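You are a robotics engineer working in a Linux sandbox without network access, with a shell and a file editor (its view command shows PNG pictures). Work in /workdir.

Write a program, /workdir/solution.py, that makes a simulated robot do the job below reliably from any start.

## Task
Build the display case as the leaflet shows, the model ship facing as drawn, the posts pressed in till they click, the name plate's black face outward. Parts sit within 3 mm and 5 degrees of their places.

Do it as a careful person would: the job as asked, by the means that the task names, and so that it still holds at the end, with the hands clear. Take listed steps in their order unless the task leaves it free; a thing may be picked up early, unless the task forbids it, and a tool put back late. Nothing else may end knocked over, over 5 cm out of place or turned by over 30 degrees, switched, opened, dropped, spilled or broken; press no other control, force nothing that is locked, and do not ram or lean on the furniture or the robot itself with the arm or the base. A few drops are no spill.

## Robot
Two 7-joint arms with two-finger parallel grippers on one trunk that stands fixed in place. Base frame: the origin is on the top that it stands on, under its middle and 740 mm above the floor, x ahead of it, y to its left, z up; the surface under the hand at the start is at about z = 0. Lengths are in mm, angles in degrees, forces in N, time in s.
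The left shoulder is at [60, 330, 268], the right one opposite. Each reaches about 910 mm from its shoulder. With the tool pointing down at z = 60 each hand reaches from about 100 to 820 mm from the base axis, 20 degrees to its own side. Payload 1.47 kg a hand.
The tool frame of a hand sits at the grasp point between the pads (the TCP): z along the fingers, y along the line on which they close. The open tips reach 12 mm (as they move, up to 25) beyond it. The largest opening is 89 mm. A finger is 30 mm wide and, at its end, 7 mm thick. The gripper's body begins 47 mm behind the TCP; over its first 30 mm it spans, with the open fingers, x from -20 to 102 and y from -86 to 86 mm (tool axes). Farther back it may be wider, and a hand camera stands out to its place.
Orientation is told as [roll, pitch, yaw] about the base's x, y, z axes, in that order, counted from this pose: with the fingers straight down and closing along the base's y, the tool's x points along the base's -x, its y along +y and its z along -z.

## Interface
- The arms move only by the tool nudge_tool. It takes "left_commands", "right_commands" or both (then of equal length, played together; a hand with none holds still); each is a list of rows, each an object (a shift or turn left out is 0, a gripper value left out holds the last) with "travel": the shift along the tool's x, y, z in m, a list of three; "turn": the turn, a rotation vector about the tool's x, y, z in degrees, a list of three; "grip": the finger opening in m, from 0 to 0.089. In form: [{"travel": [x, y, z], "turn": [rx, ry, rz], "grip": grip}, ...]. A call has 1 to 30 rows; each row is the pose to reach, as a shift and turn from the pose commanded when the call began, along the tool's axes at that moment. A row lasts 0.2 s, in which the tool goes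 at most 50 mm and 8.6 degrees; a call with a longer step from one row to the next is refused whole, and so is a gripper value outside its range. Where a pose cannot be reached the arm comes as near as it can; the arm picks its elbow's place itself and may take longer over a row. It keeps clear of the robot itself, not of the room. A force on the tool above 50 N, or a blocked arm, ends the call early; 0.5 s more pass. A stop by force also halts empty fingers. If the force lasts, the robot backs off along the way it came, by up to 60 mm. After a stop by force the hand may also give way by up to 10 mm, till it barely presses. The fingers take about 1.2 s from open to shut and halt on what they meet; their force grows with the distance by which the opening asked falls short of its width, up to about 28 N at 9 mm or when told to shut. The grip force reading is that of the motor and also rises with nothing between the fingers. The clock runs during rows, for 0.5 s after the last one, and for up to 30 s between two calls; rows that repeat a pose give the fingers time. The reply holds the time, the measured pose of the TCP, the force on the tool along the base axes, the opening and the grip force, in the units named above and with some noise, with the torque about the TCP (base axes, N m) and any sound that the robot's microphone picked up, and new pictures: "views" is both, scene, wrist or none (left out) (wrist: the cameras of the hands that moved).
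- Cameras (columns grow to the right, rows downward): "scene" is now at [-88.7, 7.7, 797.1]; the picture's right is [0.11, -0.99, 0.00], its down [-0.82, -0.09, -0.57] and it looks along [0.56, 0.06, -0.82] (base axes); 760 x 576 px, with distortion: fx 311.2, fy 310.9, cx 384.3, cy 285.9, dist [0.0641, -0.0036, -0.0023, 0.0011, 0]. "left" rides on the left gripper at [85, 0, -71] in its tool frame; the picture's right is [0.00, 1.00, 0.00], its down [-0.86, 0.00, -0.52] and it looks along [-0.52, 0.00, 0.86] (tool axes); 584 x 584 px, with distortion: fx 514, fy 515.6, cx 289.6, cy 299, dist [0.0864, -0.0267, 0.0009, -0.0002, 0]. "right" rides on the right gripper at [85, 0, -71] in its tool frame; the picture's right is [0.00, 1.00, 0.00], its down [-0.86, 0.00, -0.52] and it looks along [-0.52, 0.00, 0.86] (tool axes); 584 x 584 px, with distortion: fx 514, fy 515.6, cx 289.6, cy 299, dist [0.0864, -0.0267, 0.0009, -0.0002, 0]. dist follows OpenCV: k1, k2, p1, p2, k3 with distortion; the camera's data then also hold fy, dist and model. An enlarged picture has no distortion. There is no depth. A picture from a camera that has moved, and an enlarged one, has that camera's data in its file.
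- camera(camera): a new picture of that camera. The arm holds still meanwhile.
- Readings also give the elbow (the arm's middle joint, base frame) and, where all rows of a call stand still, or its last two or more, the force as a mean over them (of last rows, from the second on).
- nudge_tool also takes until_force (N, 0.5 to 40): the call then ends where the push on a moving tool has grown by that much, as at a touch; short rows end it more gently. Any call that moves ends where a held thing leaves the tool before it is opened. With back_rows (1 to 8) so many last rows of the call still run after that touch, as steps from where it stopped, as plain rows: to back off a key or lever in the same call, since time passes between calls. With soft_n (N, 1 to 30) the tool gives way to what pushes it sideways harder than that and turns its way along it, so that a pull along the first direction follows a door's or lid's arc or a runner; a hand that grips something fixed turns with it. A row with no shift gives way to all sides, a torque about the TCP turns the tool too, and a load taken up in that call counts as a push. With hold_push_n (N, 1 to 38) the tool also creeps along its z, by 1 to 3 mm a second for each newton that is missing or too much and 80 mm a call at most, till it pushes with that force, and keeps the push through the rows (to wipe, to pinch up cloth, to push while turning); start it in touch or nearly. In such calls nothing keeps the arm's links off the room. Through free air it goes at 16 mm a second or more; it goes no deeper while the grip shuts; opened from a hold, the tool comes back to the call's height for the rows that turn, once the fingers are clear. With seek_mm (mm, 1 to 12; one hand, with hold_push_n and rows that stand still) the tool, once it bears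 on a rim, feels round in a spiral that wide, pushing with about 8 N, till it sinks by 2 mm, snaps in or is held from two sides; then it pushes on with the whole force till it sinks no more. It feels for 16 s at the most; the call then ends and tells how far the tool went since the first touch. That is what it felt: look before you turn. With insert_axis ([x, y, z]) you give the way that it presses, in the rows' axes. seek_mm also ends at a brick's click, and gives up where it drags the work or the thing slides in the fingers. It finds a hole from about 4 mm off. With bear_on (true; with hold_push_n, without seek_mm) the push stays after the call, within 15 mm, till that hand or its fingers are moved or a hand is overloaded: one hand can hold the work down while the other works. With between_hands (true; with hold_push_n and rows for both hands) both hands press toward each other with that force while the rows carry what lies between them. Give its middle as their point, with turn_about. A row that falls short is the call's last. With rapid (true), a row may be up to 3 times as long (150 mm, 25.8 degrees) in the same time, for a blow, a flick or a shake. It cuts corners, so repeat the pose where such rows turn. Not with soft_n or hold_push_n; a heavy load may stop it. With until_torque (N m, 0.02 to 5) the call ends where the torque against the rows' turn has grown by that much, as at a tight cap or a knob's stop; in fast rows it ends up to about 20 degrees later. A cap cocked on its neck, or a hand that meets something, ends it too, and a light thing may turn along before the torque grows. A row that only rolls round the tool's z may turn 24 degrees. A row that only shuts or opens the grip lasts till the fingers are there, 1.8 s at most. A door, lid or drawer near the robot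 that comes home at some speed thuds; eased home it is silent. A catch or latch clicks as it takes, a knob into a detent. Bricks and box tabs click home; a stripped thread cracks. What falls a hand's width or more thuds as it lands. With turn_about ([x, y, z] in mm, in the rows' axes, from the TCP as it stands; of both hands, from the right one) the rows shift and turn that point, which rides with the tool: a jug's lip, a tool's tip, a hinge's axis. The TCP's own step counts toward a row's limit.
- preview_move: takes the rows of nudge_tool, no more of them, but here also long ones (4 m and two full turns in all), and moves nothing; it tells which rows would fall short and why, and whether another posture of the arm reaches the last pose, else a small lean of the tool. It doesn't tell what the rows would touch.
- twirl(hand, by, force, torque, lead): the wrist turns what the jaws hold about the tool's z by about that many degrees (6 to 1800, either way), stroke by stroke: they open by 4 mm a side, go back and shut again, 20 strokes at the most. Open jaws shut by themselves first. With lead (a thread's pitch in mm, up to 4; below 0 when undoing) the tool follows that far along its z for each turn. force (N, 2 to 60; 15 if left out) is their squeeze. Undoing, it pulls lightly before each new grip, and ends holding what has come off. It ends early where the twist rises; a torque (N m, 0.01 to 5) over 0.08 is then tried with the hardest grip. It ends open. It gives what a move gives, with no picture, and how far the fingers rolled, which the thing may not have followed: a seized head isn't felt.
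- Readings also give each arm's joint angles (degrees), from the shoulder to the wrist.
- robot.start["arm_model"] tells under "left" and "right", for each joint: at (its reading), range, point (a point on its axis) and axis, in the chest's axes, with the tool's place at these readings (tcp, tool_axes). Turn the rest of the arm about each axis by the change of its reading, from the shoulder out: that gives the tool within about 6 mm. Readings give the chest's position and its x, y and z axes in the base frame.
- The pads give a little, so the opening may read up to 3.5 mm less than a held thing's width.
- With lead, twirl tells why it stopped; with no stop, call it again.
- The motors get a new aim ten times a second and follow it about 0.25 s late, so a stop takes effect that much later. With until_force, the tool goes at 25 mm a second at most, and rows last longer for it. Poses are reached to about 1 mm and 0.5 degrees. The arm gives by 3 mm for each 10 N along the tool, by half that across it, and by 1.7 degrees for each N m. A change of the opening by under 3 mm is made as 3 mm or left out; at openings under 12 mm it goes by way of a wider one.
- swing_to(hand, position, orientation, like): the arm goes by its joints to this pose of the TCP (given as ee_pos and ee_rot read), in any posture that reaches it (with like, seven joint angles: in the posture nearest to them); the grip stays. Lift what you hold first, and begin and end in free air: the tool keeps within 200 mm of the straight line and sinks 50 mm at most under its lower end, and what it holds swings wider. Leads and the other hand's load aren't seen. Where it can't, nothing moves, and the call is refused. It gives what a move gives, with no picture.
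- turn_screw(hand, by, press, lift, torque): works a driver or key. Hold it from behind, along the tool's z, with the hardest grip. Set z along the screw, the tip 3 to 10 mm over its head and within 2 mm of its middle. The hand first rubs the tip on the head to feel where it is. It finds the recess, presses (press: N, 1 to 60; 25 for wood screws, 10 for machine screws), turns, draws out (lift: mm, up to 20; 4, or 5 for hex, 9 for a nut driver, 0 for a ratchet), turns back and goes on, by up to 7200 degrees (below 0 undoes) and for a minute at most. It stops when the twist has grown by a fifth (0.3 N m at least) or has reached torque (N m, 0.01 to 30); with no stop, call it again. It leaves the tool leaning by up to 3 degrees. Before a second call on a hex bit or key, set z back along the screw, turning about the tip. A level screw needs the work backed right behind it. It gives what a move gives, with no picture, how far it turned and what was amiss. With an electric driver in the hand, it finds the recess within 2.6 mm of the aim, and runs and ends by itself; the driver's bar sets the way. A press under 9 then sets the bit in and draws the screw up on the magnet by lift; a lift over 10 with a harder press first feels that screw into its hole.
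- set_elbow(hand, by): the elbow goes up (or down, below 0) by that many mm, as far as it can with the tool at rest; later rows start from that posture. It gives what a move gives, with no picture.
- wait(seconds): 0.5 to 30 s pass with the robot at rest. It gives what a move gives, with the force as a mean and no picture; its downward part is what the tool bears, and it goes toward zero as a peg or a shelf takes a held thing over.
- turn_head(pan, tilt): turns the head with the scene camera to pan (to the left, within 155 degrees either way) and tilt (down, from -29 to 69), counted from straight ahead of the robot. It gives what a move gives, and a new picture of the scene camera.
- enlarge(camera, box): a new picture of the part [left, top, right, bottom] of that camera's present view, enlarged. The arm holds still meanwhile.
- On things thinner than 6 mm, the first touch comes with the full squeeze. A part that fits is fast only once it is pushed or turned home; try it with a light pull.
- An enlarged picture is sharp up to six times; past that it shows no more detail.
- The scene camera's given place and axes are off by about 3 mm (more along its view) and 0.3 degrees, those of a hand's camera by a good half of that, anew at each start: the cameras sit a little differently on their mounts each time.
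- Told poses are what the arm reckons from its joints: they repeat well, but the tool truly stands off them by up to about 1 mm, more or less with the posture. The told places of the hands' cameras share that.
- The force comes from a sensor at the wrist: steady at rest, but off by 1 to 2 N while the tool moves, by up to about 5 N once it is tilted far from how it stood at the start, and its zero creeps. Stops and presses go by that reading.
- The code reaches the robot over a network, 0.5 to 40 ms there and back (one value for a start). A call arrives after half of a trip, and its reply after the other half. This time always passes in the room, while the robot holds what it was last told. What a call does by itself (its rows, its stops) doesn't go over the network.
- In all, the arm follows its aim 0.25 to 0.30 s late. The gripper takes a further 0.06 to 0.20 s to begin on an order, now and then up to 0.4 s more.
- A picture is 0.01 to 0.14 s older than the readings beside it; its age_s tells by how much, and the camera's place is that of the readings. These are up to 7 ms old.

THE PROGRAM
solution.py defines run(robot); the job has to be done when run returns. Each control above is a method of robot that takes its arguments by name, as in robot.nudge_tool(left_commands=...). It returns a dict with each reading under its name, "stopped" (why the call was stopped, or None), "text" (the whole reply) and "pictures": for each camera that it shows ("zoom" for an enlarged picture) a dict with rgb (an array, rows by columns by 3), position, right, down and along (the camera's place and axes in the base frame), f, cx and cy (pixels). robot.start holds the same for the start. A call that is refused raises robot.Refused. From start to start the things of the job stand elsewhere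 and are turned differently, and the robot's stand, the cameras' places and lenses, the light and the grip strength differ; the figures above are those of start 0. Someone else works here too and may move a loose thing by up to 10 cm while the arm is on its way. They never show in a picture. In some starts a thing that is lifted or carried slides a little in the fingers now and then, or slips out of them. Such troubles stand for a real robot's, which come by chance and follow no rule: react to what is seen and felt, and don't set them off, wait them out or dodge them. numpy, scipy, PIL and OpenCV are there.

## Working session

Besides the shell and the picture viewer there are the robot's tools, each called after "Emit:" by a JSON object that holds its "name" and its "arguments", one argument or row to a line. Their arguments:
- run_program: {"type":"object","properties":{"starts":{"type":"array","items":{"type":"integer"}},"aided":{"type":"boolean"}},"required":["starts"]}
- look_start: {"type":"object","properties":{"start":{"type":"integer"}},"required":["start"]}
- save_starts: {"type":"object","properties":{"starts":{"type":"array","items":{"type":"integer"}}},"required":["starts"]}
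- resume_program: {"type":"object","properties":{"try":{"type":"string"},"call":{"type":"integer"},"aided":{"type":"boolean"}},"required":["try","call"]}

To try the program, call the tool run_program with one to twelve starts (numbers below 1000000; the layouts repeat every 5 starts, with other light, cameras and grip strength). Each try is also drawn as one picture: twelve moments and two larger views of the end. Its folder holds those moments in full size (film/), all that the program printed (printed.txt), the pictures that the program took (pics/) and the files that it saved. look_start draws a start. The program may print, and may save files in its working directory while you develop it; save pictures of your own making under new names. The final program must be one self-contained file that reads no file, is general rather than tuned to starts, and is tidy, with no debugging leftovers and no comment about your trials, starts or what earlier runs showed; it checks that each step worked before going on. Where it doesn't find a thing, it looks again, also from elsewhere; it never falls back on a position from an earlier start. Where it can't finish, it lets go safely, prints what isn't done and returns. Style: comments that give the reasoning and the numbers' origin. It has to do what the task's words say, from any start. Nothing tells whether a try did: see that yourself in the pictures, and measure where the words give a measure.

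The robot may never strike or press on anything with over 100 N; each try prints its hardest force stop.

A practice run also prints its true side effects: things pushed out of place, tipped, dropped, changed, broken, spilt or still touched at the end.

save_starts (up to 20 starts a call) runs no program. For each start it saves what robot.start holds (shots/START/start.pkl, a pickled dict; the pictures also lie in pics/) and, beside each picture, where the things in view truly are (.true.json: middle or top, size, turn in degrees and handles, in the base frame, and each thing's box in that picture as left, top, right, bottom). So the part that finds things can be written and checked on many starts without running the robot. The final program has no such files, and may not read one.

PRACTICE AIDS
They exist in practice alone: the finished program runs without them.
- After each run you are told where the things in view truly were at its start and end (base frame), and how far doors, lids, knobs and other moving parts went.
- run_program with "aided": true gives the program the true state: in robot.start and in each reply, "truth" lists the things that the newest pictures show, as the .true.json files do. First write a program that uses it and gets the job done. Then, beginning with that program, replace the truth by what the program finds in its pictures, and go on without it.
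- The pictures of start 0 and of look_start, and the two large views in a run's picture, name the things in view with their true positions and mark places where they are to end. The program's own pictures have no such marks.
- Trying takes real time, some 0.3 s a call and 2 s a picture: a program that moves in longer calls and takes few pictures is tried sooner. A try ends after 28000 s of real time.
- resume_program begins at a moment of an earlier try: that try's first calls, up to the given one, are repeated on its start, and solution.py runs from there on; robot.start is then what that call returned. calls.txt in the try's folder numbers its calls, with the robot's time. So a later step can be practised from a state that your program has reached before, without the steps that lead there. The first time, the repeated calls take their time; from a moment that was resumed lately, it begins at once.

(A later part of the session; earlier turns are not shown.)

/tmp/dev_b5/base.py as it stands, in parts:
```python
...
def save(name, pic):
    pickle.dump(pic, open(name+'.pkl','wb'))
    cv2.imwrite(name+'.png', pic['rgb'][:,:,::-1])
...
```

Emit:
{"name": "run_program", "arguments": {
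  "starts": [72,73,74,75,76,77,78,79,80,81,82,83]
}}

```text
start 72: the program ran to its end; ended at 558 s after 391 calls; force stops 0; side effects: none; picture: runs/035_start72/film.png
truly, at the start (base frame, mm): plinth middle [447.0, 121.0, 11.0], turned 74.0 degrees; star backdrop middle [350.0, -102.0, 53.0], turned 91.0 degrees; wide pane middle [393.0, -102.0, 53.0], turned 91.0 degrees; narrow pane middle [436.0, -101.0, 53.0], turned 91.0 degrees; narrow pane middle [479.0, -101.0, 53.0], turned 91.0 degrees; name plate middle [522.0, -100.0, 20.0], turned 91.0 degrees; model ship middle [526.0, 363.0, 35.0], turned 89.0 degrees; case lid middle [418.0, 363.0, 20.0], turned 89.0 degrees; corner post middle [322.0, 292.0, 60.0], turned 89.0 degrees; corner post middle [322.0, 340.0, 60.0], turned 89.0 degrees; corner post middle [323.0, 388.0, 60.0], turned 89.0 degrees; corner post middle [323.0, 435.0, 60.0], turned 89.0 degrees; post tray middle [434.0, 362.0, 10.0], turned 89.0 degrees; pane tray middle [435.0, -101.0, 11.0], turned 91.0 degrees; display case leaflet middle [165.0, -9.0, 133.0], turned 90.0 degrees
truly, at the end (base frame, mm): plinth middle [449.0, 121.0, 11.0], turned 74.0 degrees; star backdrop middle [402.0, 134.0, 67.0], turned 74.0 degrees; wide pane middle [482.0, 111.0, 67.0], turned 74.0 degrees; narrow pane middle [460.0, 182.0, 67.0], turned 164.0 degrees; narrow pane middle [425.0, 63.0, 67.0], turned 164.0 degrees; name plate middle [503.0, 106.0, 26.0], turned 74.0 degrees; model ship middle [443.0, 124.0, 46.0], turned 74.0 degrees; case lid middle [443.0, 123.0, 122.0], turned 74.0 degrees; corner post middle [385.0, 75.0, 62.0], turned 74.0 degrees; corner post middle [419.0, 194.0, 62.0], turned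 74.0 degrees; corner post middle [465.0, 52.0, 62.0], turned 74.0 degrees; corner post middle [500.0, 171.0, 62.0], turned 74.0 degrees; post tray middle [434.0, 362.0, 10.0], turned 89.0 degrees

start 73: the program ran to its end; ended at 660 s after 431 calls; force stops 0; side effects: none; picture: runs/035_start73/film.png
truly, at the start (base frame, mm): plinth middle [408.0, 36.0, 11.0], turned 96.0 degrees; star backdrop middle [361.0, -203.0, 53.0], turned 88.0 degrees; wide pane middle [404.0, -205.0, 53.0], turned 88.0 degrees; narrow pane middle [447.0, -207.0, 53.0], turned 88.0 degrees; narrow pane middle [490.0, -209.0, 53.0], turned 88.0 degrees; name plate middle [533.0, -210.0, 20.0], turned 88.0 degrees; model ship middle [546.0, 263.0, 35.0], turned 89.0 degrees; case lid middle [438.0, 263.0, 20.0], turned 89.0 degrees; corner post middle [341.0, 192.0, 60.0], turned 89.0 degrees; corner post middle [341.0, 240.0, 60.0], turned 89.0 degrees; corner post middle [342.0, 288.0, 60.0], turned 89.0 degrees; corner post middle [342.0, 336.0, 60.0], turned 89.0 degrees; post tray middle [454.0, 263.0, 10.0], turned 89.0 degrees; pane tray middle [446.0, -207.0, 11.0], turned 88.0 degrees; display case leaflet middle [178.0, 38.0, 133.0], turned 95.0 degrees
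truly, at the end (base frame, mm): plinth middle [408.0, 35.0, 11.0], turned 96.0 degrees; star backdrop middle [359.0, 30.0, 67.0], turned 96.0 degrees; wide pane middle [443.0, 40.0, 67.0], turned 96.0 degrees; narrow pane middle [395.0, 96.0, 67.0], turned 6.0 degrees; narrow pane middle [408.0, -28.0, 67.0], turned 6.0 degrees; name plate middle [464.0, 42.0, 26.0], turned 96.0 degrees; model ship middle [401.0, 36.0, 46.0], turned 96.0 degrees; case lid middle [402.0, 34.0, 122.0], turned 96.0 degrees; corner post middle [366.0, -32.0, 62.0], turned 6.0 degrees; corner post middle [352.0, 91.0, 62.0], turned 6.0 degrees; corner post middle [449.0, -23.0, 62.0], turned 96.0 degrees; corner post middle [436.0, 101.0, 62.0], turned 96.0 degrees; post tray middle [453.0, 263.0, 10.0], turned 89.0 degrees; pane tray middle [446.0, -207.0, 11.0], turned 88.0 degrees
post: stopped in row 6 (left hand): the held thing left the tool; the commanded pose is now the measured one

start 74: the program ran to its end; ended at 537 s after 370 calls; force stops 0; side effects: none; picture: runs/035_start74/film.png
truly, at the start (base frame, mm): plinth middle [395.0, -6.0, 11.0], turned 93.0 degrees; star backdrop middle [359.0, -216.0, 53.0], turned 86.0 degrees; wide pane middle [401.0, -219.0, 53.0], turned 86.0 degrees; narrow pane middle [444.0, -222.0, 53.0], turned 86.0 degrees; narrow pane middle [487.0, -225.0, 53.0], turned 86.0 degrees; name plate middle [530.0, -228.0, 20.0], turned 86.0 degrees; model ship middle [520.0, 249.0, 35.0], turned 85.0 degrees; case lid middle [412.0, 257.0, 20.0], turned 85.0 degrees; corner post middle [311.0, 193.0, 60.0], turned 85.0 degrees; corner post middle [315.0, 241.0, 60.0], turned 85.0 degrees; corner post middle [319.0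, 289.0, 60.0], turned 85.0 degrees; corner post middle [322.0, 337.0, 60.0], turned 85.0 degrees; pane tray middle [443.0, -222.0, 11.0], turned 86.0 degrees; post tray middle [428.0, 256.0, 10.0], turned 85.0 degrees; display case leaflet middle [164.0, -40.0, 133.0], turned 90.0 degrees
truly, at the end (base frame, mm): plinth middle [395.0, -7.0, 11.0], turned 93.0 degrees; star backdrop middle [347.0, -9.0, 67.0], turned 93.0 degrees; wide pane middle [430.0, -5.0, 67.0], turned 93.0 degrees; narrow pane middle [386.0, 55.0, 67.0], turned 3.0 degrees; narrow pane middle [392.0, -69.0, 67.0], turned 3.0 degrees; name plate middle [451.0, -3.0, 26.0], turned 93.0 degrees; model ship middle [389.0, -6.0, 46.0], turned 93.0 degrees; case lid middle [389.0, -7.0, 122.0], turned 93.0 degrees; corner post middle [350.0, -71.0, 62.0], turned 3.0 degrees; corner post middle [343.0, 52.0, 62.0], turned 3.0 degrees; corner post middle [434.0, -67.0, 62.0], turned 3.0 degrees; corner post middle [427.0, 57.0, 62.0], turned 93.0 degrees; post tray middle [428.0, 256.0, 10.0], turned 85.0 degrees; pane tray middle [443.0, -222.0, 11.0], turned 86.0 degrees

start 75: the program ran to its end; ended at 579 s after 401 calls; force stops 0; side effects: none; picture: runs/035_start75/film.png
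truly, at the start (base frame, mm): plinth middle [438.0, 8.0, 11.0], turned 95.0 degrees; star backdrop middle [359.0, -219.0, 53.0], turned 93.0 degrees; wide pane middle [402.0, -216.0, 53.0], turned 93.0 degrees; narrow pane middle [445.0, -214.0, 53.0], turned 93.0 degrees; narrow pane middle [488.0, -212.0, 53.0], turned 93.0 degrees; name plate middle [531.0, -210.0, 20.0], turned 93.0 degrees; model ship middle [546.0, 260.0, 35.0], turned 87.0 degrees; case lid middle [438.0, 265.0, 20.0], turned 87.0 degrees; corner post middle [338.0, 199.0, 60.0], turned 87.0 degrees; corner post middle [340.0, 247.0, 60.0], turned 87.0 degrees; corner post middle [343.0, 295.0, 60.0], turned 87.0 degrees; corner post middle [346.0, 343.0, 60.0], turned 87.0 degrees; post tray middle [454.0, 264.0, 10.0], turned 87.0 degrees; display case leaflet middle [188.0, 60.0, 133.0], turned 90.0 degrees; pane tray middle [444.0, -214.0, 11.0], turned 93.0 degrees
truly, at the end (base frame, mm): plinth middle [438.0, 7.0, 11.0], turned 95.0 degrees; star backdrop middle [390.0, 3.0, 67.0], turned 95.0 degrees; wide pane middle [473.0, 11.0, 67.0], turned 95.0 degrees; narrow pane middle [426.0, 68.0, 67.0], turned 5.0 degrees; narrow pane middle [436.0, -55.0, 67.0], turned 5.0 degrees; name plate middle [494.0, 12.0, 26.0], turned 95.0 degrees; model ship middle [431.0, 8.0, 46.0], turned 95.0 degrees; case lid middle [432.0, 6.0, 122.0], turned 95.0 degrees; corner post middle [395.0, -59.0, 62.0], turned 5.0 degrees; corner post middle [384.0, 65.0, 62.0], turned 95.0 degrees; corner post middle [479.0, -52.0, 62.0], turned 5.0 degrees; corner post middle [468.0, 72.0, 62.0], turned 95.0 degrees; post tray middle [454.0, 264.0, 10.0], turned 87.0 degrees; pane tray middle [444.0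, -214.0, 11.0], turned 93.0 degrees
ship: the ship is not where it was

start 76: the program ran to its end; ended at 525 s after 358 calls; force stops 0; side effects: none; picture: runs/035_start76/film.png
truly, at the start (base frame, mm): plinth middle [480.0, 190.0, 11.0], turned 42.0 degrees; star backdrop middle [194.0, 50.0, 53.0], turned 56.0 degrees; wide pane middle [230.0, 26.0, 53.0], turned 56.0 degrees; narrow pane middle [265.0, 2.0, 53.0], turned 56.0 degrees; narrow pane middle [301.0, -22.0, 53.0], turned 56.0 degrees; name plate middle [337.0, -46.0, 20.0], turned 56.0 degrees; model ship middle [699.0, 301.0, 35.0], turned 48.0 degrees; case lid middle [619.0, 373.0, 20.0], turned 48.0 degrees; corner post middle [499.0, 384.0, 60.0], turned 48.0 degrees; corner post middle [531.0, 420.0, 60.0], turned 48.0 degrees; corner post middle [564.0, 456.0, 60.0], turned 48.0 degrees; corner post middle [596.0, 491.0, 60.0], turned 48.0 degrees; display case leaflet middle [322.0, 489.0, 133.0], turned 55.0 degrees; pane tray middle [265.0, 2.0, 11.0], turned 56.0 degrees; post tray middle [631.0, 362.0, 10.0], turned 48.0 degrees
truly, at the end (base frame, mm): plinth middle [480.0, 190.0, 11.0], turned 42.0 degrees; star backdrop middle [447.0, 226.0, 67.0], turned -138.0 degrees; wide pane middle [503.0, 163.0, 67.0], turned -138.0 degrees; narrow pane middle [521.0, 236.0, 67.0], turned 132.0 degrees; narrow pane middle [429.0, 153.0, 67.0], turned 132.0 degrees; name plate middle [518.0, 148.0, 26.0], turned 42.0 degrees; model ship middle [476.0, 195.0, 46.0], turned 42.0 degrees; case lid middle [476.0, 195.0, 122.0], turned 42.0 degrees; corner post middle [401.0, 185.0, 62.0], turned 42.0 degrees; corner post middle [494.0, 267.0, 62.0],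 turned 42.0 degrees; corner post middle [458.0, 122.0, 62.0], turned 42.0 degrees; corner post middle [550.0, 205.0, 62.0], turned 42.0 degrees; display case leaflet middle [322.0, 489.0, 133.0], turned 55.0 degrees; post tray middle [630.0, 362.0, 10.0], turned 48.0 degrees

start 77: the program ran to its end; ended at 572 s after 397 calls; force stops 0; side effects: none; picture: runs/035_start77/film.png
truly, at the start (base frame, mm): plinth middle [447.0, 121.0, 11.0], turned 74.0 degrees; star backdrop middle [350.0, -102.0, 53.0], turned 91.0 degrees; wide pane middle [393.0, -102.0, 53.0], turned 91.0 degrees; narrow pane middle [436.0, -101.0, 53.0], turned 91.0 degrees; narrow pane middle [479.0, -101.0, 53.0], turned 91.0 degrees; name plate middle [522.0, -100.0, 20.0], turned 91.0 degrees; model ship middle [526.0, 362.0, 35.0], turned 89.0 degrees; case lid middle [418.0, 362.0, 20.0], turned 89.0 degrees; corner post middle [322.0, 291.0, 60.0], turned 89.0 degrees; corner post middle [322.0, 339.0, 60.0], turned 89.0 degrees; corner post middle [323.0, 387.0, 60.0], turned 89.0 degrees; corner post middle [323.0, 435.0, 60.0], turned 89.0 degrees; pane tray middle [435.0, -101.0, 11.0], turned 91.0 degrees; post tray middle [434.0, 362.0, 10.0], turned 89.0 degrees; display case leaflet middle [165.0, -9.0, 133.0], turned 90.0 degrees
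truly, at the end (base frame, mm): plinth middle [446.0, 120.0, 11.0], turned 74.0 degrees; star backdrop middle [399.0, 133.0, 67.0], turned 74.0 degrees; wide pane middle [480.0, 111.0, 67.0], turned 74.0 degrees; narrow pane middle [457.0, 181.0, 67.0], turned 164.0 degrees; narrow pane middle [423.0, 62.0, 67.0], turned 164.0 degrees; name plate middle [500.0, 105.0, 26.0], turned 74.0 degrees; model ship middle [440.0, 123.0, 46.0], turned 74.0 degrees; case lid middle [440.0, 122.0, 122.0], turned 74.0 degrees; corner post middle [382.0, 74.0, 62.0], turned 74.0 degrees; corner post middle [416.0, 193.0, 62.0], turned 74.0 degrees; corner post middle [463.0, 51.0, 62.0], turned 74.0 degrees; corner post middle [497.0, 170.0, 62.0], turned 74.0 degrees; post tray middle [434.0, 362.0, 10.0], turned 89.0 degrees
ship: the ship stops 4 mm over its seat

start 78: the program ran to its end; ended at 556 s after 371 calls; force stops 0; side effects: none; picture: runs/035_start78/film.png
truly, at the start (base frame, mm): plinth middle [408.0, 36.0, 11.0], turned 96.0 degrees; star backdrop middle [361.0, -203.0, 53.0], turned 88.0 degrees; wide pane middle [404.0, -205.0, 53.0], turned 88.0 degrees; narrow pane middle [447.0, -207.0, 53.0], turned 88.0 degrees; narrow pane middle [490.0, -209.0, 53.0], turned 88.0 degrees; name plate middle [533.0, -210.0, 20.0], turned 88.0 degrees; model ship middle [546.0, 263.0, 35.0], turned 89.0 degrees; case lid middle [438.0, 263.0, 20.0], turned 89.0 degrees; corner post middle [341.0, 192.0, 60.0], turned 89.0 degrees; corner post middle [341.0, 240.0, 60.0], turned 89.0 degrees; corner post middle [342.0, 288.0, 60.0], turned 89.0 degrees; corner post middle [342.0, 336.0, 60.0], turned 89.0 degrees; post tray middle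 [454.0, 263.0, 10.0], turned 89.0 degrees; pane tray middle [446.0, -207.0, 11.0], turned 88.0 degrees; display case leaflet middle [178.0, 38.0, 133.0], turned 95.0 degrees
truly, at the end (base frame, mm): plinth middle [408.0, 35.0, 11.0], turned 96.0 degrees; star backdrop middle [360.0, 29.0, 67.0], turned 96.0 degrees; wide pane middle [443.0, 39.0, 67.0], turned 96.0 degrees; narrow pane middle [395.0, 96.0, 67.0], turned 6.0 degrees; narrow pane middle [408.0, -27.0, 67.0], turned 6.0 degrees; name plate middle [464.0, 42.0, 26.0], turned 96.0 degrees; model ship middle [402.0, 36.0, 46.0], turned 96.0 degrees; case lid middle [402.0, 34.0, 122.0], turned 96.0 degrees; corner post middle [367.0, -32.0, 62.0], turned 6.0 degrees; corner post middle [353.0, 92.0, 62.0], turned 7.0 degrees; corner post middle [450.0, -22.0, 62.0], turned 6.0 degrees; corner post middle [436.0, 101.0, 62.0], turned 96.0 degrees; post tray middle [453.0, 263.0, 10.0], turned 89.0 degrees; pane tray middle [445.0, -207.0, 11.0], turned 88.0 degrees

start 79: the program ran to its end; ended at 553 s after 379 calls; force stops 0; side effects: none; picture: runs/035_start79/film.png
truly, at the start (base frame, mm): plinth middle [395.0, -6.0, 11.0], turned 93.0 degrees; star backdrop middle [359.0, -216.0, 53.0], turned 86.0 degrees; wide pane middle [401.0, -219.0, 53.0], turned 86.0 degrees; narrow pane middle [444.0, -222.0, 53.0], turned 86.0 degrees; narrow pane middle [487.0, -225.0, 53.0], turned 86.0 degrees; name plate middle [530.0, -228.0, 20.0], turned 86.0 degrees; model ship middle [520.0, 249.0, 35.0], turned 85.0 degrees; case lid middle [412.0, 257.0, 20.0], turned 85.0 degrees; corner post middle [311.0, 193.0, 60.0], turned 85.0 degrees; corner post middle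 [315.0, 241.0, 60.0], turned 85.0 degrees; corner post middle [318.0, 289.0, 60.0], turned 85.0 degrees; corner post middle [322.0, 337.0, 60.0], turned 85.0 degrees; post tray middle [428.0, 256.0, 10.0], turned 85.0 degrees; display case leaflet middle [164.0, -40.0, 133.0], turned 90.0 degrees; pane tray middle [443.0, -222.0, 11.0], turned 86.0 degrees
truly, at the end (base frame, mm): plinth middle [395.0, -7.0, 11.0], turned 93.0 degrees; star backdrop middle [346.0, -9.0, 67.0], turned 93.0 degrees; wide pane middle [430.0, -5.0, 67.0], turned 93.0 degrees; narrow pane middle [385.0, 55.0, 67.0], turned 3.0 degrees; narrow pane middle [392.0, -69.0, 67.0], turned 3.0 degrees; name plate middle [451.0, -4.0, 26.0], turned 93.0 degrees; model ship middle [388.0, -6.0, 46.0], turned 93.0 degrees; case lid middle [389.0, -8.0, 122.0], turned 93.0 degrees; corner post middle [350.0, -72.0, 62.0], turned 3.0 degrees; corner post middle [343.0, 52.0, 62.0], turned 3.0 degrees; corner post middle [433.0, -67.0, 62.0], turned 3.0 degrees; corner post middle [427.0, 57.0, 62.0], turned 93.0 degrees; post tray middle [428.0, 256.0, 10.0], turned 85.0 degrees; pane tray middle [443.0, -222.0, 11.0], turned 86.0 degrees

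start 80: the program ran to its end; ended at 539 s after 371 calls; force stops 0; side effects: none; picture: runs/035_start80/film.png
truly, at the start (base frame, mm): plinth middle [438.0, 8.0, 11.0], turned 95.0 degrees; star backdrop middle [359.0, -219.0, 53.0], turned 93.0 degrees; wide pane middle [402.0, -216.0, 53.0], turned 93.0 degrees; narrow pane middle [445.0, -214.0, 53.0], turned 93.0 degrees; narrow pane middle [488.0, -212.0, 53.0], turned 93.0 degrees; name plate middle [531.0, -210.0, 20.0], turned 93.0 degrees; model ship middle [546.0, 260.0, 35.0], turned 87.0 degrees; case lid middle [438.0, 265.0, 20.0], turned 87.0 degrees; corner post middle [338.0, 199.0, 60.0], turned 87.0 degrees; corner post middle [340.0, 247.0, 60.0], turned 87.0 degrees; corner post middle [343.0, 295.0, 60.0], turned 87.0 degrees; corner post middle [346.0, 343.0, 60.0], turned 87.0 degrees; display case leaflet middle [188.0, 60.0, 133.0], turned 90.0 degrees; pane tray middle [444.0, -214.0, 11.0], turned 93.0 degrees; post tray middle [454.0, 264.0, 10.0], turned 87.0 degrees
truly, at the end (base frame, mm): plinth middle [438.0, 7.0, 11.0], turned 95.0 degrees; star backdrop middle [390.0, 3.0, 67.0], turned 95.0 degrees; wide pane middle [473.0, 11.0, 67.0], turned 95.0 degrees; narrow pane middle [426.0, 69.0, 67.0], turned 5.0 degrees; narrow pane middle [437.0, -55.0, 67.0], turned 5.0 degrees; name plate middle [494.0, 13.0, 26.0], turned 95.0 degrees; model ship middle [431.0, 8.0, 46.0], turned 95.0 degrees; case lid middle [432.0, 6.0, 122.0], turned 95.0 degrees; corner post middle [395.0, -59.0, 62.0], turned 5.0 degrees; corner post middle [384.0, 65.0, 62.0], turned 95.0 degrees; corner post middle [479.0, -51.0, 62.0], turned 5.0 degrees; corner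 post middle [468.0, 72.0, 62.0], turned 95.0 degrees; post tray middle [454.0, 264.0, 10.0], turned 87.0 degrees; pane tray middle [444.0, -214.0, 11.0], turned 93.0 degrees

start 81: the program ran to its end; ended at 521 s after 365 calls; force stops 0; side effects: none; picture: runs/035_start81/film.png
truly, at the start (base frame, mm): plinth middle [480.0, 190.0, 11.0], turned 42.0 degrees; star backdrop middle [194.0, 50.0, 53.0], turned 56.0 degrees; wide pane middle [230.0, 26.0, 53.0], turned 56.0 degrees; narrow pane middle [265.0, 2.0, 53.0], turned 56.0 degrees; narrow pane middle [301.0, -22.0, 53.0], turned 56.0 degrees; name plate middle [337.0, -46.0, 20.0], turned 56.0 degrees; model ship middle [699.0, 301.0, 35.0], turned 48.0 degrees; case lid middle [619.0, 373.0, 20.0], turned 48.0 degrees; corner post middle [499.0, 384.0, 60.0], turned 48.0 degrees; corner post middle [531.0, 420.0, 60.0], turned 48.0 degrees; corner post middle [564.0, 456.0, 60.0], turned 48.0 degrees; corner post middle [596.0, 491.0, 60.0], turned 48.0 degrees; display case leaflet middle [322.0, 489.0, 133.0], turned 55.0 degrees; pane tray middle [265.0, 2.0, 11.0], turned 56.0 degrees; post tray middle [631.0, 362.0, 10.0], turned 48.0 degrees
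truly, at the end (base frame, mm): plinth middle [481.0, 190.0, 11.0], turned 42.0 degrees; star backdrop middle [449.0, 226.0, 67.0], turned -138.0 degrees; wide pane middle [504.0, 164.0, 67.0], turned -138.0 degrees; narrow pane middle [523.0, 236.0, 67.0], turned 132.0 degrees; narrow pane middle [430.0, 154.0, 67.0], turned 132.0 degrees; name plate middle [518.0, 148.0, 26.0], turned 42.0 degrees; model ship middle [477.0, 196.0, 46.0], turned 42.0 degrees; case lid middle [477.0, 195.0, 122.0], turned 42.0 degrees; corner post middle [402.0, 185.0, 62.0], turned 42.0 degrees; corner post middle [494.0, 268.0, 62.0], turned 42.0 degrees; corner post middle [458.0, 123.0, 62.0], turned 42.0 degrees; corner post middle [550.0, 205.0, 62.0], turned 42.0 degrees; display case leaflet middle [322.0, 489.0, 133.0], turned 55.0 degrees; post tray middle [631.0, 362.0, 10.0], turned 48.0 degrees

start 82: the program ran to its end; ended at 651 s after 416 calls; force stops 0; side effects: none; picture: runs/035_start82/film.png
truly, at the start (base frame, mm): plinth middle [447.0, 121.0, 11.0], turned 74.0 degrees; star backdrop middle [350.0, -102.0, 53.0], turned 91.0 degrees; wide pane middle [393.0, -102.0, 53.0], turned 91.0 degrees; narrow pane middle [436.0, -101.0, 53.0], turned 91.0 degrees; narrow pane middle [479.0, -101.0, 53.0], turned 91.0 degrees; name plate middle [522.0, -100.0, 20.0], turned 91.0 degrees; model ship middle [526.0, 362.0, 35.0], turned 89.0 degrees; case lid middle [418.0, 362.0, 20.0], turned 89.0 degrees; corner post middle [322.0, 291.0, 60.0], turned 89.0 degrees; corner post middle [322.0, 339.0, 60.0], turned 89.0 degrees; corner post middle [323.0, 387.0, 60.0], turned 89.0 degrees; corner post middle [323.0, 435.0, 60.0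], turned 89.0 degrees; pane tray middle [435.0, -101.0, 11.0], turned 91.0 degrees; display case leaflet middle [165.0, -9.0, 133.0], turned 90.0 degrees; post tray middle [434.0, 362.0, 10.0], turned 89.0 degrees
truly, at the end (base frame, mm): plinth middle [447.0, 121.0, 11.0], turned 74.0 degrees; star backdrop middle [400.0, 135.0, 67.0], turned 73.0 degrees; wide pane middle [480.0, 112.0, 67.0], turned 73.0 degrees; narrow pane middle [458.0, 182.0, 67.0], turned 163.0 degrees; narrow pane middle [422.0, 64.0, 67.0], turned 164.0 degrees; name plate middle [500.0, 106.0, 26.0], turned 73.0 degrees; model ship middle [441.0, 124.0, 46.0], turned 74.0 degrees; case lid middle [440.0, 124.0, 122.0], turned 73.0 degrees; corner post middle [382.0, 76.0, 62.0], turned -17.0 degrees; corner post middle [417.0, 195.0, 62.0], turned 74.0 degrees; corner post middle [463.0, 52.0, 62.0], turned 73.0 degrees; corner post middle [498.0, 171.0, 62.0], turned 73.0 degrees; post tray middle [434.0, 362.0, 10.0], turned 89.0 degrees
post: stopped in row 4 (left hand): the held thing left the tool; the commanded pose is now the measured one

start 83: the program ran to its end; ended at 576 s after 393 calls; force stops 0; side effects: none; picture: runs/035_start83/film.png
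truly, at the start (base frame, mm): plinth middle [408.0, 36.0, 11.0], turned 96.0 degrees; star backdrop middle [361.0, -203.0, 53.0], turned 88.0 degrees; wide pane middle [404.0, -205.0, 53.0], turned 88.0 degrees; narrow pane middle [447.0, -207.0, 53.0], turned 88.0 degrees; narrow pane middle [490.0, -209.0, 53.0], turned 88.0 degrees; name plate middle [533.0, -210.0, 20.0], turned 88.0 degrees; model ship middle [546.0, 263.0, 35.0], turned 89.0 degrees; case lid middle [438.0, 263.0, 20.0], turned 89.0 degrees; corner post middle [341.0, 192.0, 60.0], turned 89.0 degrees; corner post middle [341.0, 240.0, 60.0], turned 89.0 degrees; corner post middle [342.0, 288.0, 60.0], turned 89.0 degrees; corner post middle [342.0, 336.0, 60.0], turned 89.0 degrees; pane tray middle [446.0, -207.0, 11.0], turned 88.0 degrees; post tray middle [454.0, 263.0, 10.0], turned 89.0 degrees; display case leaflet middle [178.0, 38.0, 133.0], turned 95.0 degrees
truly, at the end (base frame, mm): plinth middle [409.0, 35.0, 11.0], turned 97.0 degrees; star backdrop middle [360.0, 30.0, 67.0], turned 97.0 degrees; wide pane middle [444.0, 40.0, 67.0], turned 96.0 degrees; narrow pane middle [395.0, 96.0, 67.0], turned 7.0 degrees; narrow pane middle [409.0, -27.0, 67.0], turned 6.0 degrees; name plate middle [465.0, 41.0, 26.0], turned 97.0 degrees; model ship middle [402.0, 36.0, 46.0], turned 96.0 degrees; case lid middle [402.0, 34.0, 122.0], turned 97.0 degrees; corner post middle [367.0, -32.0, 62.0], turned 7.0 degrees; corner post middle [353.0, 91.0, 62.0], turned 7.0 degrees; corner post middle [451.0, -22.0, 62.0], turned 7.0 degrees; corner post middle [436.0, 101.0, 62.0], turned 97.0 degrees; post tray middle [453.0, 263.0, 10.0], turned 89.0 degrees; pane tray middle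 [446.0, -207.0, 11.0], turned 88.0 degrees
```

```bash
cd /workdir; ls runs/035_start76 runs/035_start76/film; for s in 72 73 74 75 76 77 78 79 80 81 82 83; do echo "== $s"; cat runs/035_start$s/printed.txt; done; sed -n 1,80p solution.py
```

```text
runs/035_start76:
calls.txt
film
film.png
pics
printed.txt
solution.py

runs/035_start76/film:
00_0s.png
01_17s.png
02_32s.png
03_51s.png
04_86s.png
05_127s.png
06_159s.png
07_224s.png
08_312s.png
09_407s.png
10_452s.png
11_525s.png
== 72
== 73
post: stopped in row 6 (left hand): the held thing left the tool; the commanded pose is now the measured one
== 74
== 75
ship: the ship is not where it was
== 76
== 77
ship: the ship stops 4 mm over its seat
== 78
== 79
== 80
== 81
== 82
post: stopped in row 4 (left hand): the held thing left the tool; the commanded pose is now the measured one
== 83
"""Builds the display case in the leaflet's order: ship, posts, backdrop, panes, lid, name plate.

Finding. The scene camera finds the plinth, the trays and the loose parts by fitting their edges
to its pictures. Before each grasp and each seating the hand's camera fits them again from close
by, since the seats leave about a millimetre and since someone may have moved a thing meanwhile.

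Seating. A part is taken from above and lowered till it bears. The hand's height tells whether it
is in its seat; a post is pressed till it clicks, and ship, lid and name plate are checked by sight.

Mishaps. A part that slides in the fingers is measured there anew. One that falls is sought, taken
up as it lies, and passed from hand to hand till it is held as its seat needs.

Lengths are in mm, angles in degrees and forces in N; poses are in the base frame unless told otherwise.
"""

import contextlib
import copy
import dataclasses
import functools
import itertools
import re

import cv2
import numpy as np
from scipy.spatial.transform import Rotation

UP = np.array([0.0, 0.0, 1.0])
TOOL_DOWN = np.diag([-1.0, 1.0, -1.0])      # the tool's axes at roll = pitch = yaw = 0


class Mishap(Exception):
    """A step went wrong; the message says how. It may be tried again."""


class Hopeless(Mishap):
    """A mishap that another try would not mend."""


# ---------------------------------------------------------------- poses (4 x 4 matrices, mm)

def pose(place=(0, 0, 0), axes=None):
    T = np.eye(4)
    T[:3, 3] = place
    if axes is not None:
        T[:3, :3] = axes
    return T


def turned(vector):
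    """Axes turned by a rotation vector in degrees."""
    return Rotation.from_rotvec(np.asarray(vector, float), degrees=True).as_matrix()


def turn_of(axes):
    return Rotation.from_matrix(axes[:3, :3]).as_rotvec(degrees=True)


def upright(x, y, z, yaw):
    return pose((x, y, z), turned((0, 0, yaw)))


def hand_down(x, y, z, yaw, lean=0.0):
    """Fingers down. At yaw 0 the camera is on the -x side; lean tips the wrist to that side."""
    return pose((x, y, z), turned((0, 0, yaw)) @ turned((0, -lean, 0)) @ TOOL_DOWN)


def offset(six):
    return pose(six[:3], turned(six[3:6]))


def shifted(T, by):
    return pose(T[:3, 3] + by, T[:3, :3])


def at_height(T, z):
    return shifted(T, UP * (z - T[2, 3]))


def backed(T, by):
    """The tool's pose drawn back along its fingers."""
```

View /workdir/runs/035_start76/film.png

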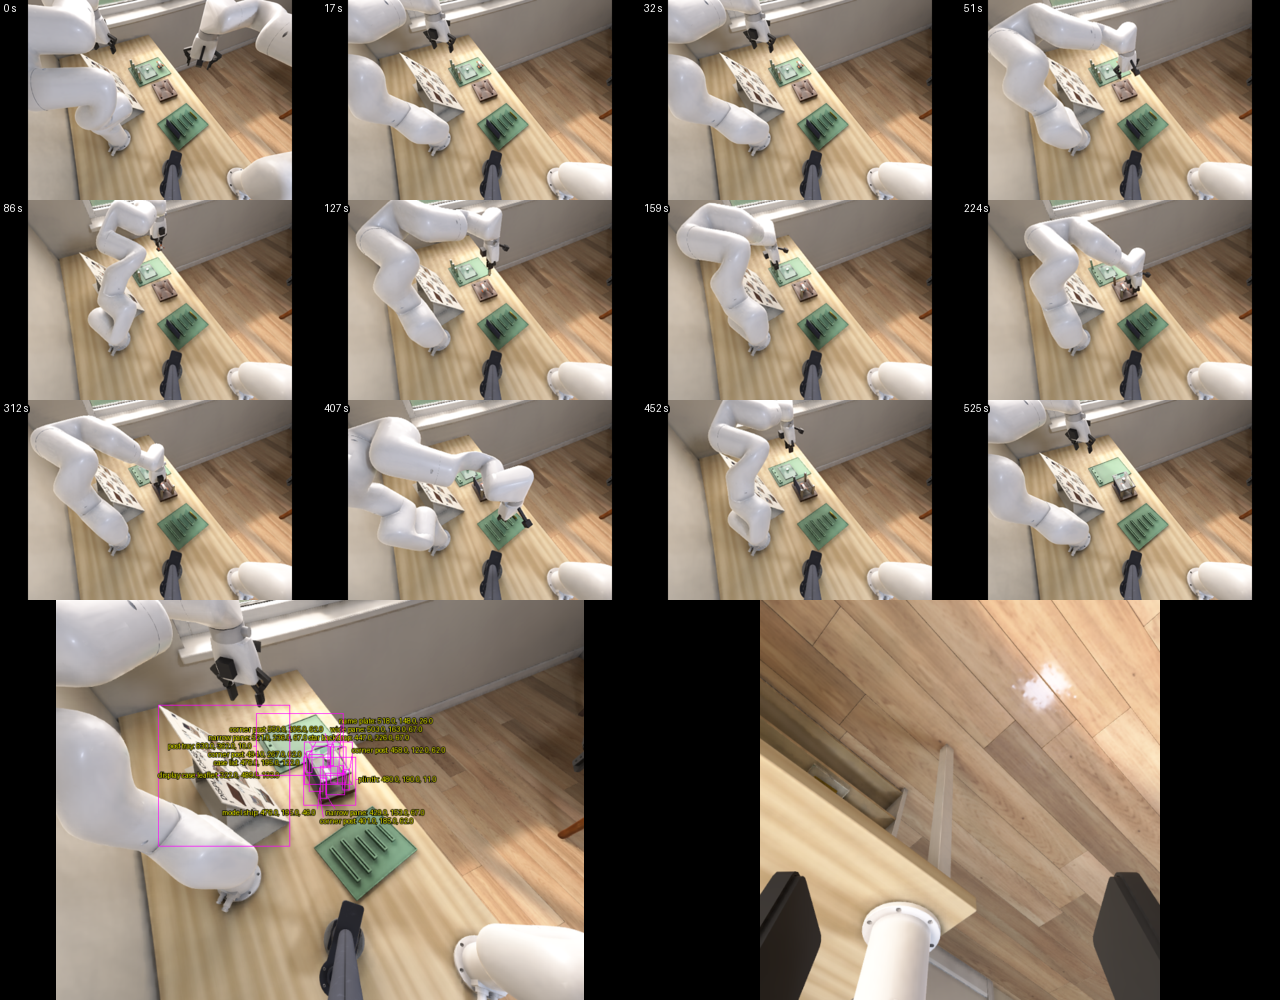

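```bash
cd /workdir; grep -n -i "backdrop\|star" solution.py | grep -v -i "start" ; ls runs/035_start76/pics | tr '\n' ' '; echo; ls runs/035_start76/pics | wc -l; ls *.png dev/*.png /tmp/*leaf*.png 2>/dev/null | head -50
```

```text
1:"""Builds the display case in the leaflet's order: ship, posts, backdrop, panes, lid, name plate.
891:    """The share of the backdrop's face that is seen dark blue. Nothing else in the kit has more blue than green."""
1033:             pane("star backdrop", 58.5, 85, 0, 49, 0, clear=False),
000_left.json 000_left.png 000_right.json 000_right.png 000_scene.json 000_scene.png 006_scene.json 006_scene.png 007_scene.json 007_scene.png 008_zoom.json 008_zoom.png 009_scene.json 009_scene.png 010_scene.json 010_scene.png 011_zoom.json 011_zoom.png 012_scene.json 012_scene.png 013_scene.json 013_scene.png 014_zoom.json 014_zoom.png 015_scene.json 015_scene.png 016_zoom.json 016_zoom.png 017_scene.json 017_scene.png 018_zoom.json 018_zoom.png 019_scene.json 019_scene.png 020_zoom.json 020_zoom.png 021_scene.json 021_scene.png 022_zoom.json 022_zoom.png 023_scene.json 023_scene.png 024_zoom.json 024_zoom.png 025_scene.json 025_scene.png 026_zoom.json 026_zoom.png 027_scene.json 027_scene.png 028_zoom.json 028_zoom.png 035_left.json 035_left.png 040_left.json 040_left.png 045_left.json 045_left.png 052_left.json 052_left.png 057_left.json 057_left.png 068_left.json 068_left.png 073_left.json 073_left.png 080_left.json 080_left.png 088_left.json 088_left.png 092_left.json 092_left.png 103_left.json 103_left.png 108_left.json 108_left.png 123_left.json 123_left.png 127_left.json 127_left.png 138_left.json 138_left.png 142_left.json 142_left.png 156_left.json 156_left.png 160_left.json 160_left.png 170_left.json 170_left.png 175_left.json 175_left.png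 191_left.json 191_left.png 195_left.json 195_left.png 205_left.json 205_left.png 209_left.json 209_left.png 224_left.json 224_left.png 228_left.json 228_left.png 238_left.json 238_left.png 242_left.json 242_left.png 253_left.json 253_left.png 258_left.json 258_left.png 267_left.json 267_left.png 272_left.json 272_left.png 283_left.json 283_left.png 287_left.json 287_left.png 296_left.json 296_left.png 301_left.json 301_left.png 312_left.json 312_left.png 316_left.json 316_left.png 327_left.json 327_left.png 331_left.json 331_left.png 342_left.json 342_left.png 346_left.json 346_left.png 355_left.json 355_left.png 359_left.json 359_left.png 366_left.json 366_left.png 372_left.json 372_left.png 376_left.json 376_left.png 386_left.json 386_left.png 390_left.json 390_left.png 396_left.json 396_left.png 
152
```

```bash
cd /workdir; sed -n 985,1060p solution.py; python3 - <<'E'
from PIL import Image, ImageDraw
import glob
fs=sorted(glob.glob('runs/035_start76/pics/*_left.png'))
sel=[f for f in fs if int(f.split('/')[-1][:3]) in (224,228,238,242,253,258,267,272,342,346,386,390)]
W=Image.new('RGB',(4*430,3*430))
for i,f in enumerate(sel):
    im=Image.open(f).convert('RGB').resize((430,430)); ImageDraw.Draw(im).text((4,4),f.split('/')[-1],fill=(255,0,0)); W.paste(im,((i%4)*430,(i//4)*430))
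W.save('/tmp/m76.png')
E
```

```text
    post_tray = tray("post tray", 110, 140, [POST_RACK],
                     [boxed(5.2, 5.2, 8, 20, x, 112) for x in SOCKETS], posts_in_rack)
    pane_tray = tray("pane tray", 100, 125, PANE_RACKS,
                     [boxed(high[0] - 5.8, 1.8, 8, high[2], y=high[1] - 7) for _, high in PANE_RACKS])

    toppling = [(tilt, 0) for tilt in range(0, 91, 10)]

    # The closed fingers reach 25 mm past the TCP. Each grip is as deep as the part allows, so
    # that it can slide a little and still be held.
    def from_above(x, z, yaws, leans=(0,)):
        return [hand_down(x, 0, z, yaw, lean) for yaw in yaws for lean in leans]

    def post(x, hole):
        body = boxed(7, 7, 0, 104)
        return Part("post", post_shape, [body], holder=post_tray, local=pose((x, 112, 8)),
                    grasps=from_above(0, 92, (90, 270)), width=14,
                    seats=[upright(*hole, 10, yaw) for yaw in (0, 90, 180, 270)], depth=12,
                    body=body, across=(0, 1), spares=from_above(0, 92, (0, 180)),
                    tilts=toppling, outline=fallen_post_shape, flips=(0,), blur=(5, 5, 20))

    def pane(name, half, rack_y, x, y, yaw, clear=True):
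        """The hand's camera sees a held pane only edge-on, so it has no shape and goes by its rack."""
        body = boxed(half, 1.5, 0, 90)
        return Part(name, None, [] if clear else [body], holder=pane_tray, local=pose((0, rack_y, 8)),
                    grasps=from_above(0, 78, (0, 180)), width=3,
                    seats=[upright(x, y, 22, yaw + turn) for turn in (0, 180)], depth=92,
                    body=body, across=(0, 1) if half < 42 else (1,),
                    tilts=[*toppling, (0, 8), *itertools.product((70, 80, 90), (-10, 10))],
                    outline=lambda eye: (box_edges(*body, eye, outline_only=True), []),
                    colours=None if clear else night_sky)

    # Knocked over, the ship rests on its nose or its tail, tipped by 50 degrees.
    ship = Part("ship", ship_shape, [boxed(40, 24, 24, 38), boxed(34, 8, 24, 60), boxed(16, 16, 0, 24)],
                (24, 8, -8, 48), grasps=from_above(3, 56, (0, 180)), width=16, seats=[upright(0, 7, 16, 0)], depth=6,
                body=boxed(34, 8, 24, 48), spares=from_above(3, 56, (0, 180), (-25, 25)),
                tilts=[(0, 0), (0, 50), (0, -50)])
    lid = Part("lid", lid_shape, [*walls(73, 53, 5, 9), boxed(11, 11, 9, 30)], (73, 53, 0, 7),
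               grasps=from_above(0, 38, (90, 270, 0, 180)), width=22,
               seats=[upright(0, 7, 107, yaw) for yaw in (0, 180)], depth=7,
               body=boxed(73, 53, 0, 10), tilts=[(0, 0), (9, 0), (0, 9)])
    # The plate is taken by its ends, with the wrist leaning 15 degrees to the black face's side (-y):
    # that keeps the gripper's body 10 mm off the lid and the fingertips 7 mm off the front pane.
    plate = Part("name plate", plate_shape, [boxed(30, 1.5, 0, 24)], holder=pane_tray, local=pose((0, -87, 8)),
                 grasps=[backed(hand_down(0, -4, 11.4, 90, 15), 21)], width=60, seats=[upright(0, -56, 14, 0)], depth=8,
                 body=boxed(30, 1.5, 0, 24), across=(0, 1, 2),
                 tilts=[(tilt, by) for tilt in (0, 30, 60, 90) for by in (-15, 0, 15)], flips=(0, 1, 2),
                 colours=plate_colours, blur=(10, 10, 10))
    parts = [ship, *map(post, SOCKETS, HOLES),
             pane("star backdrop", 58.5, 85, 0, 49, 0, clear=False),
             pane("narrow pane", 38.5, -1, 62, 7, 90), pane("narrow pane", 38.5, -44, -62, 7, 90),
             pane("wide pane", 58.5, 42, 0, -35, 0), lid, plate]
    return plinth, post_tray, pane_tray, parts


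# ---------------------------------------------------------------- the job

# The support of a fit: beyond doubt, worth a wider search, and the least that counts.
SURE, DOUBTFUL, FAIR = 0.55, 0.42, 0.3
# Where to aim, one after the other, when a part lands on its seat's rim; a mouth leads in by 1.2 mm.
ASIDE = 1.2 * np.array([(0, 0), (0, 1), (0, -1), (1, 0), (-1, 0), (0, 2), (0, -2), (2, 0), (-2, 0)])
INSPECTED = ("ship", "lid", "name plate")       # these are checked by sight; posts click, and panes are felt
HIGH = 300.0                # at this height a part clears the case by 55 mm, whichever way it is held
PADS = pose((0, 0, 10))     # the middle of the pads' contact, about which a held part tips


def outlook(hand, point, height):
    """A pose at this height, turned like hand, that has the point in clear view.

    The camera sees from 2 degrees off the fingers' direction to 37, where the fingertips begin."""
    T = hand_down(0, 0, height, yaw_of(hand) + 180)
    eye, ray = apply(T, MOUNT[:3, 3]), T[:3, :3] @ turned((0, -22, 0)) @ UP
    return shifted(T, point - eye - ray * (point[2] - eye[2]) / ray[2])


class Builder:
    def __init__(self, robot):
```

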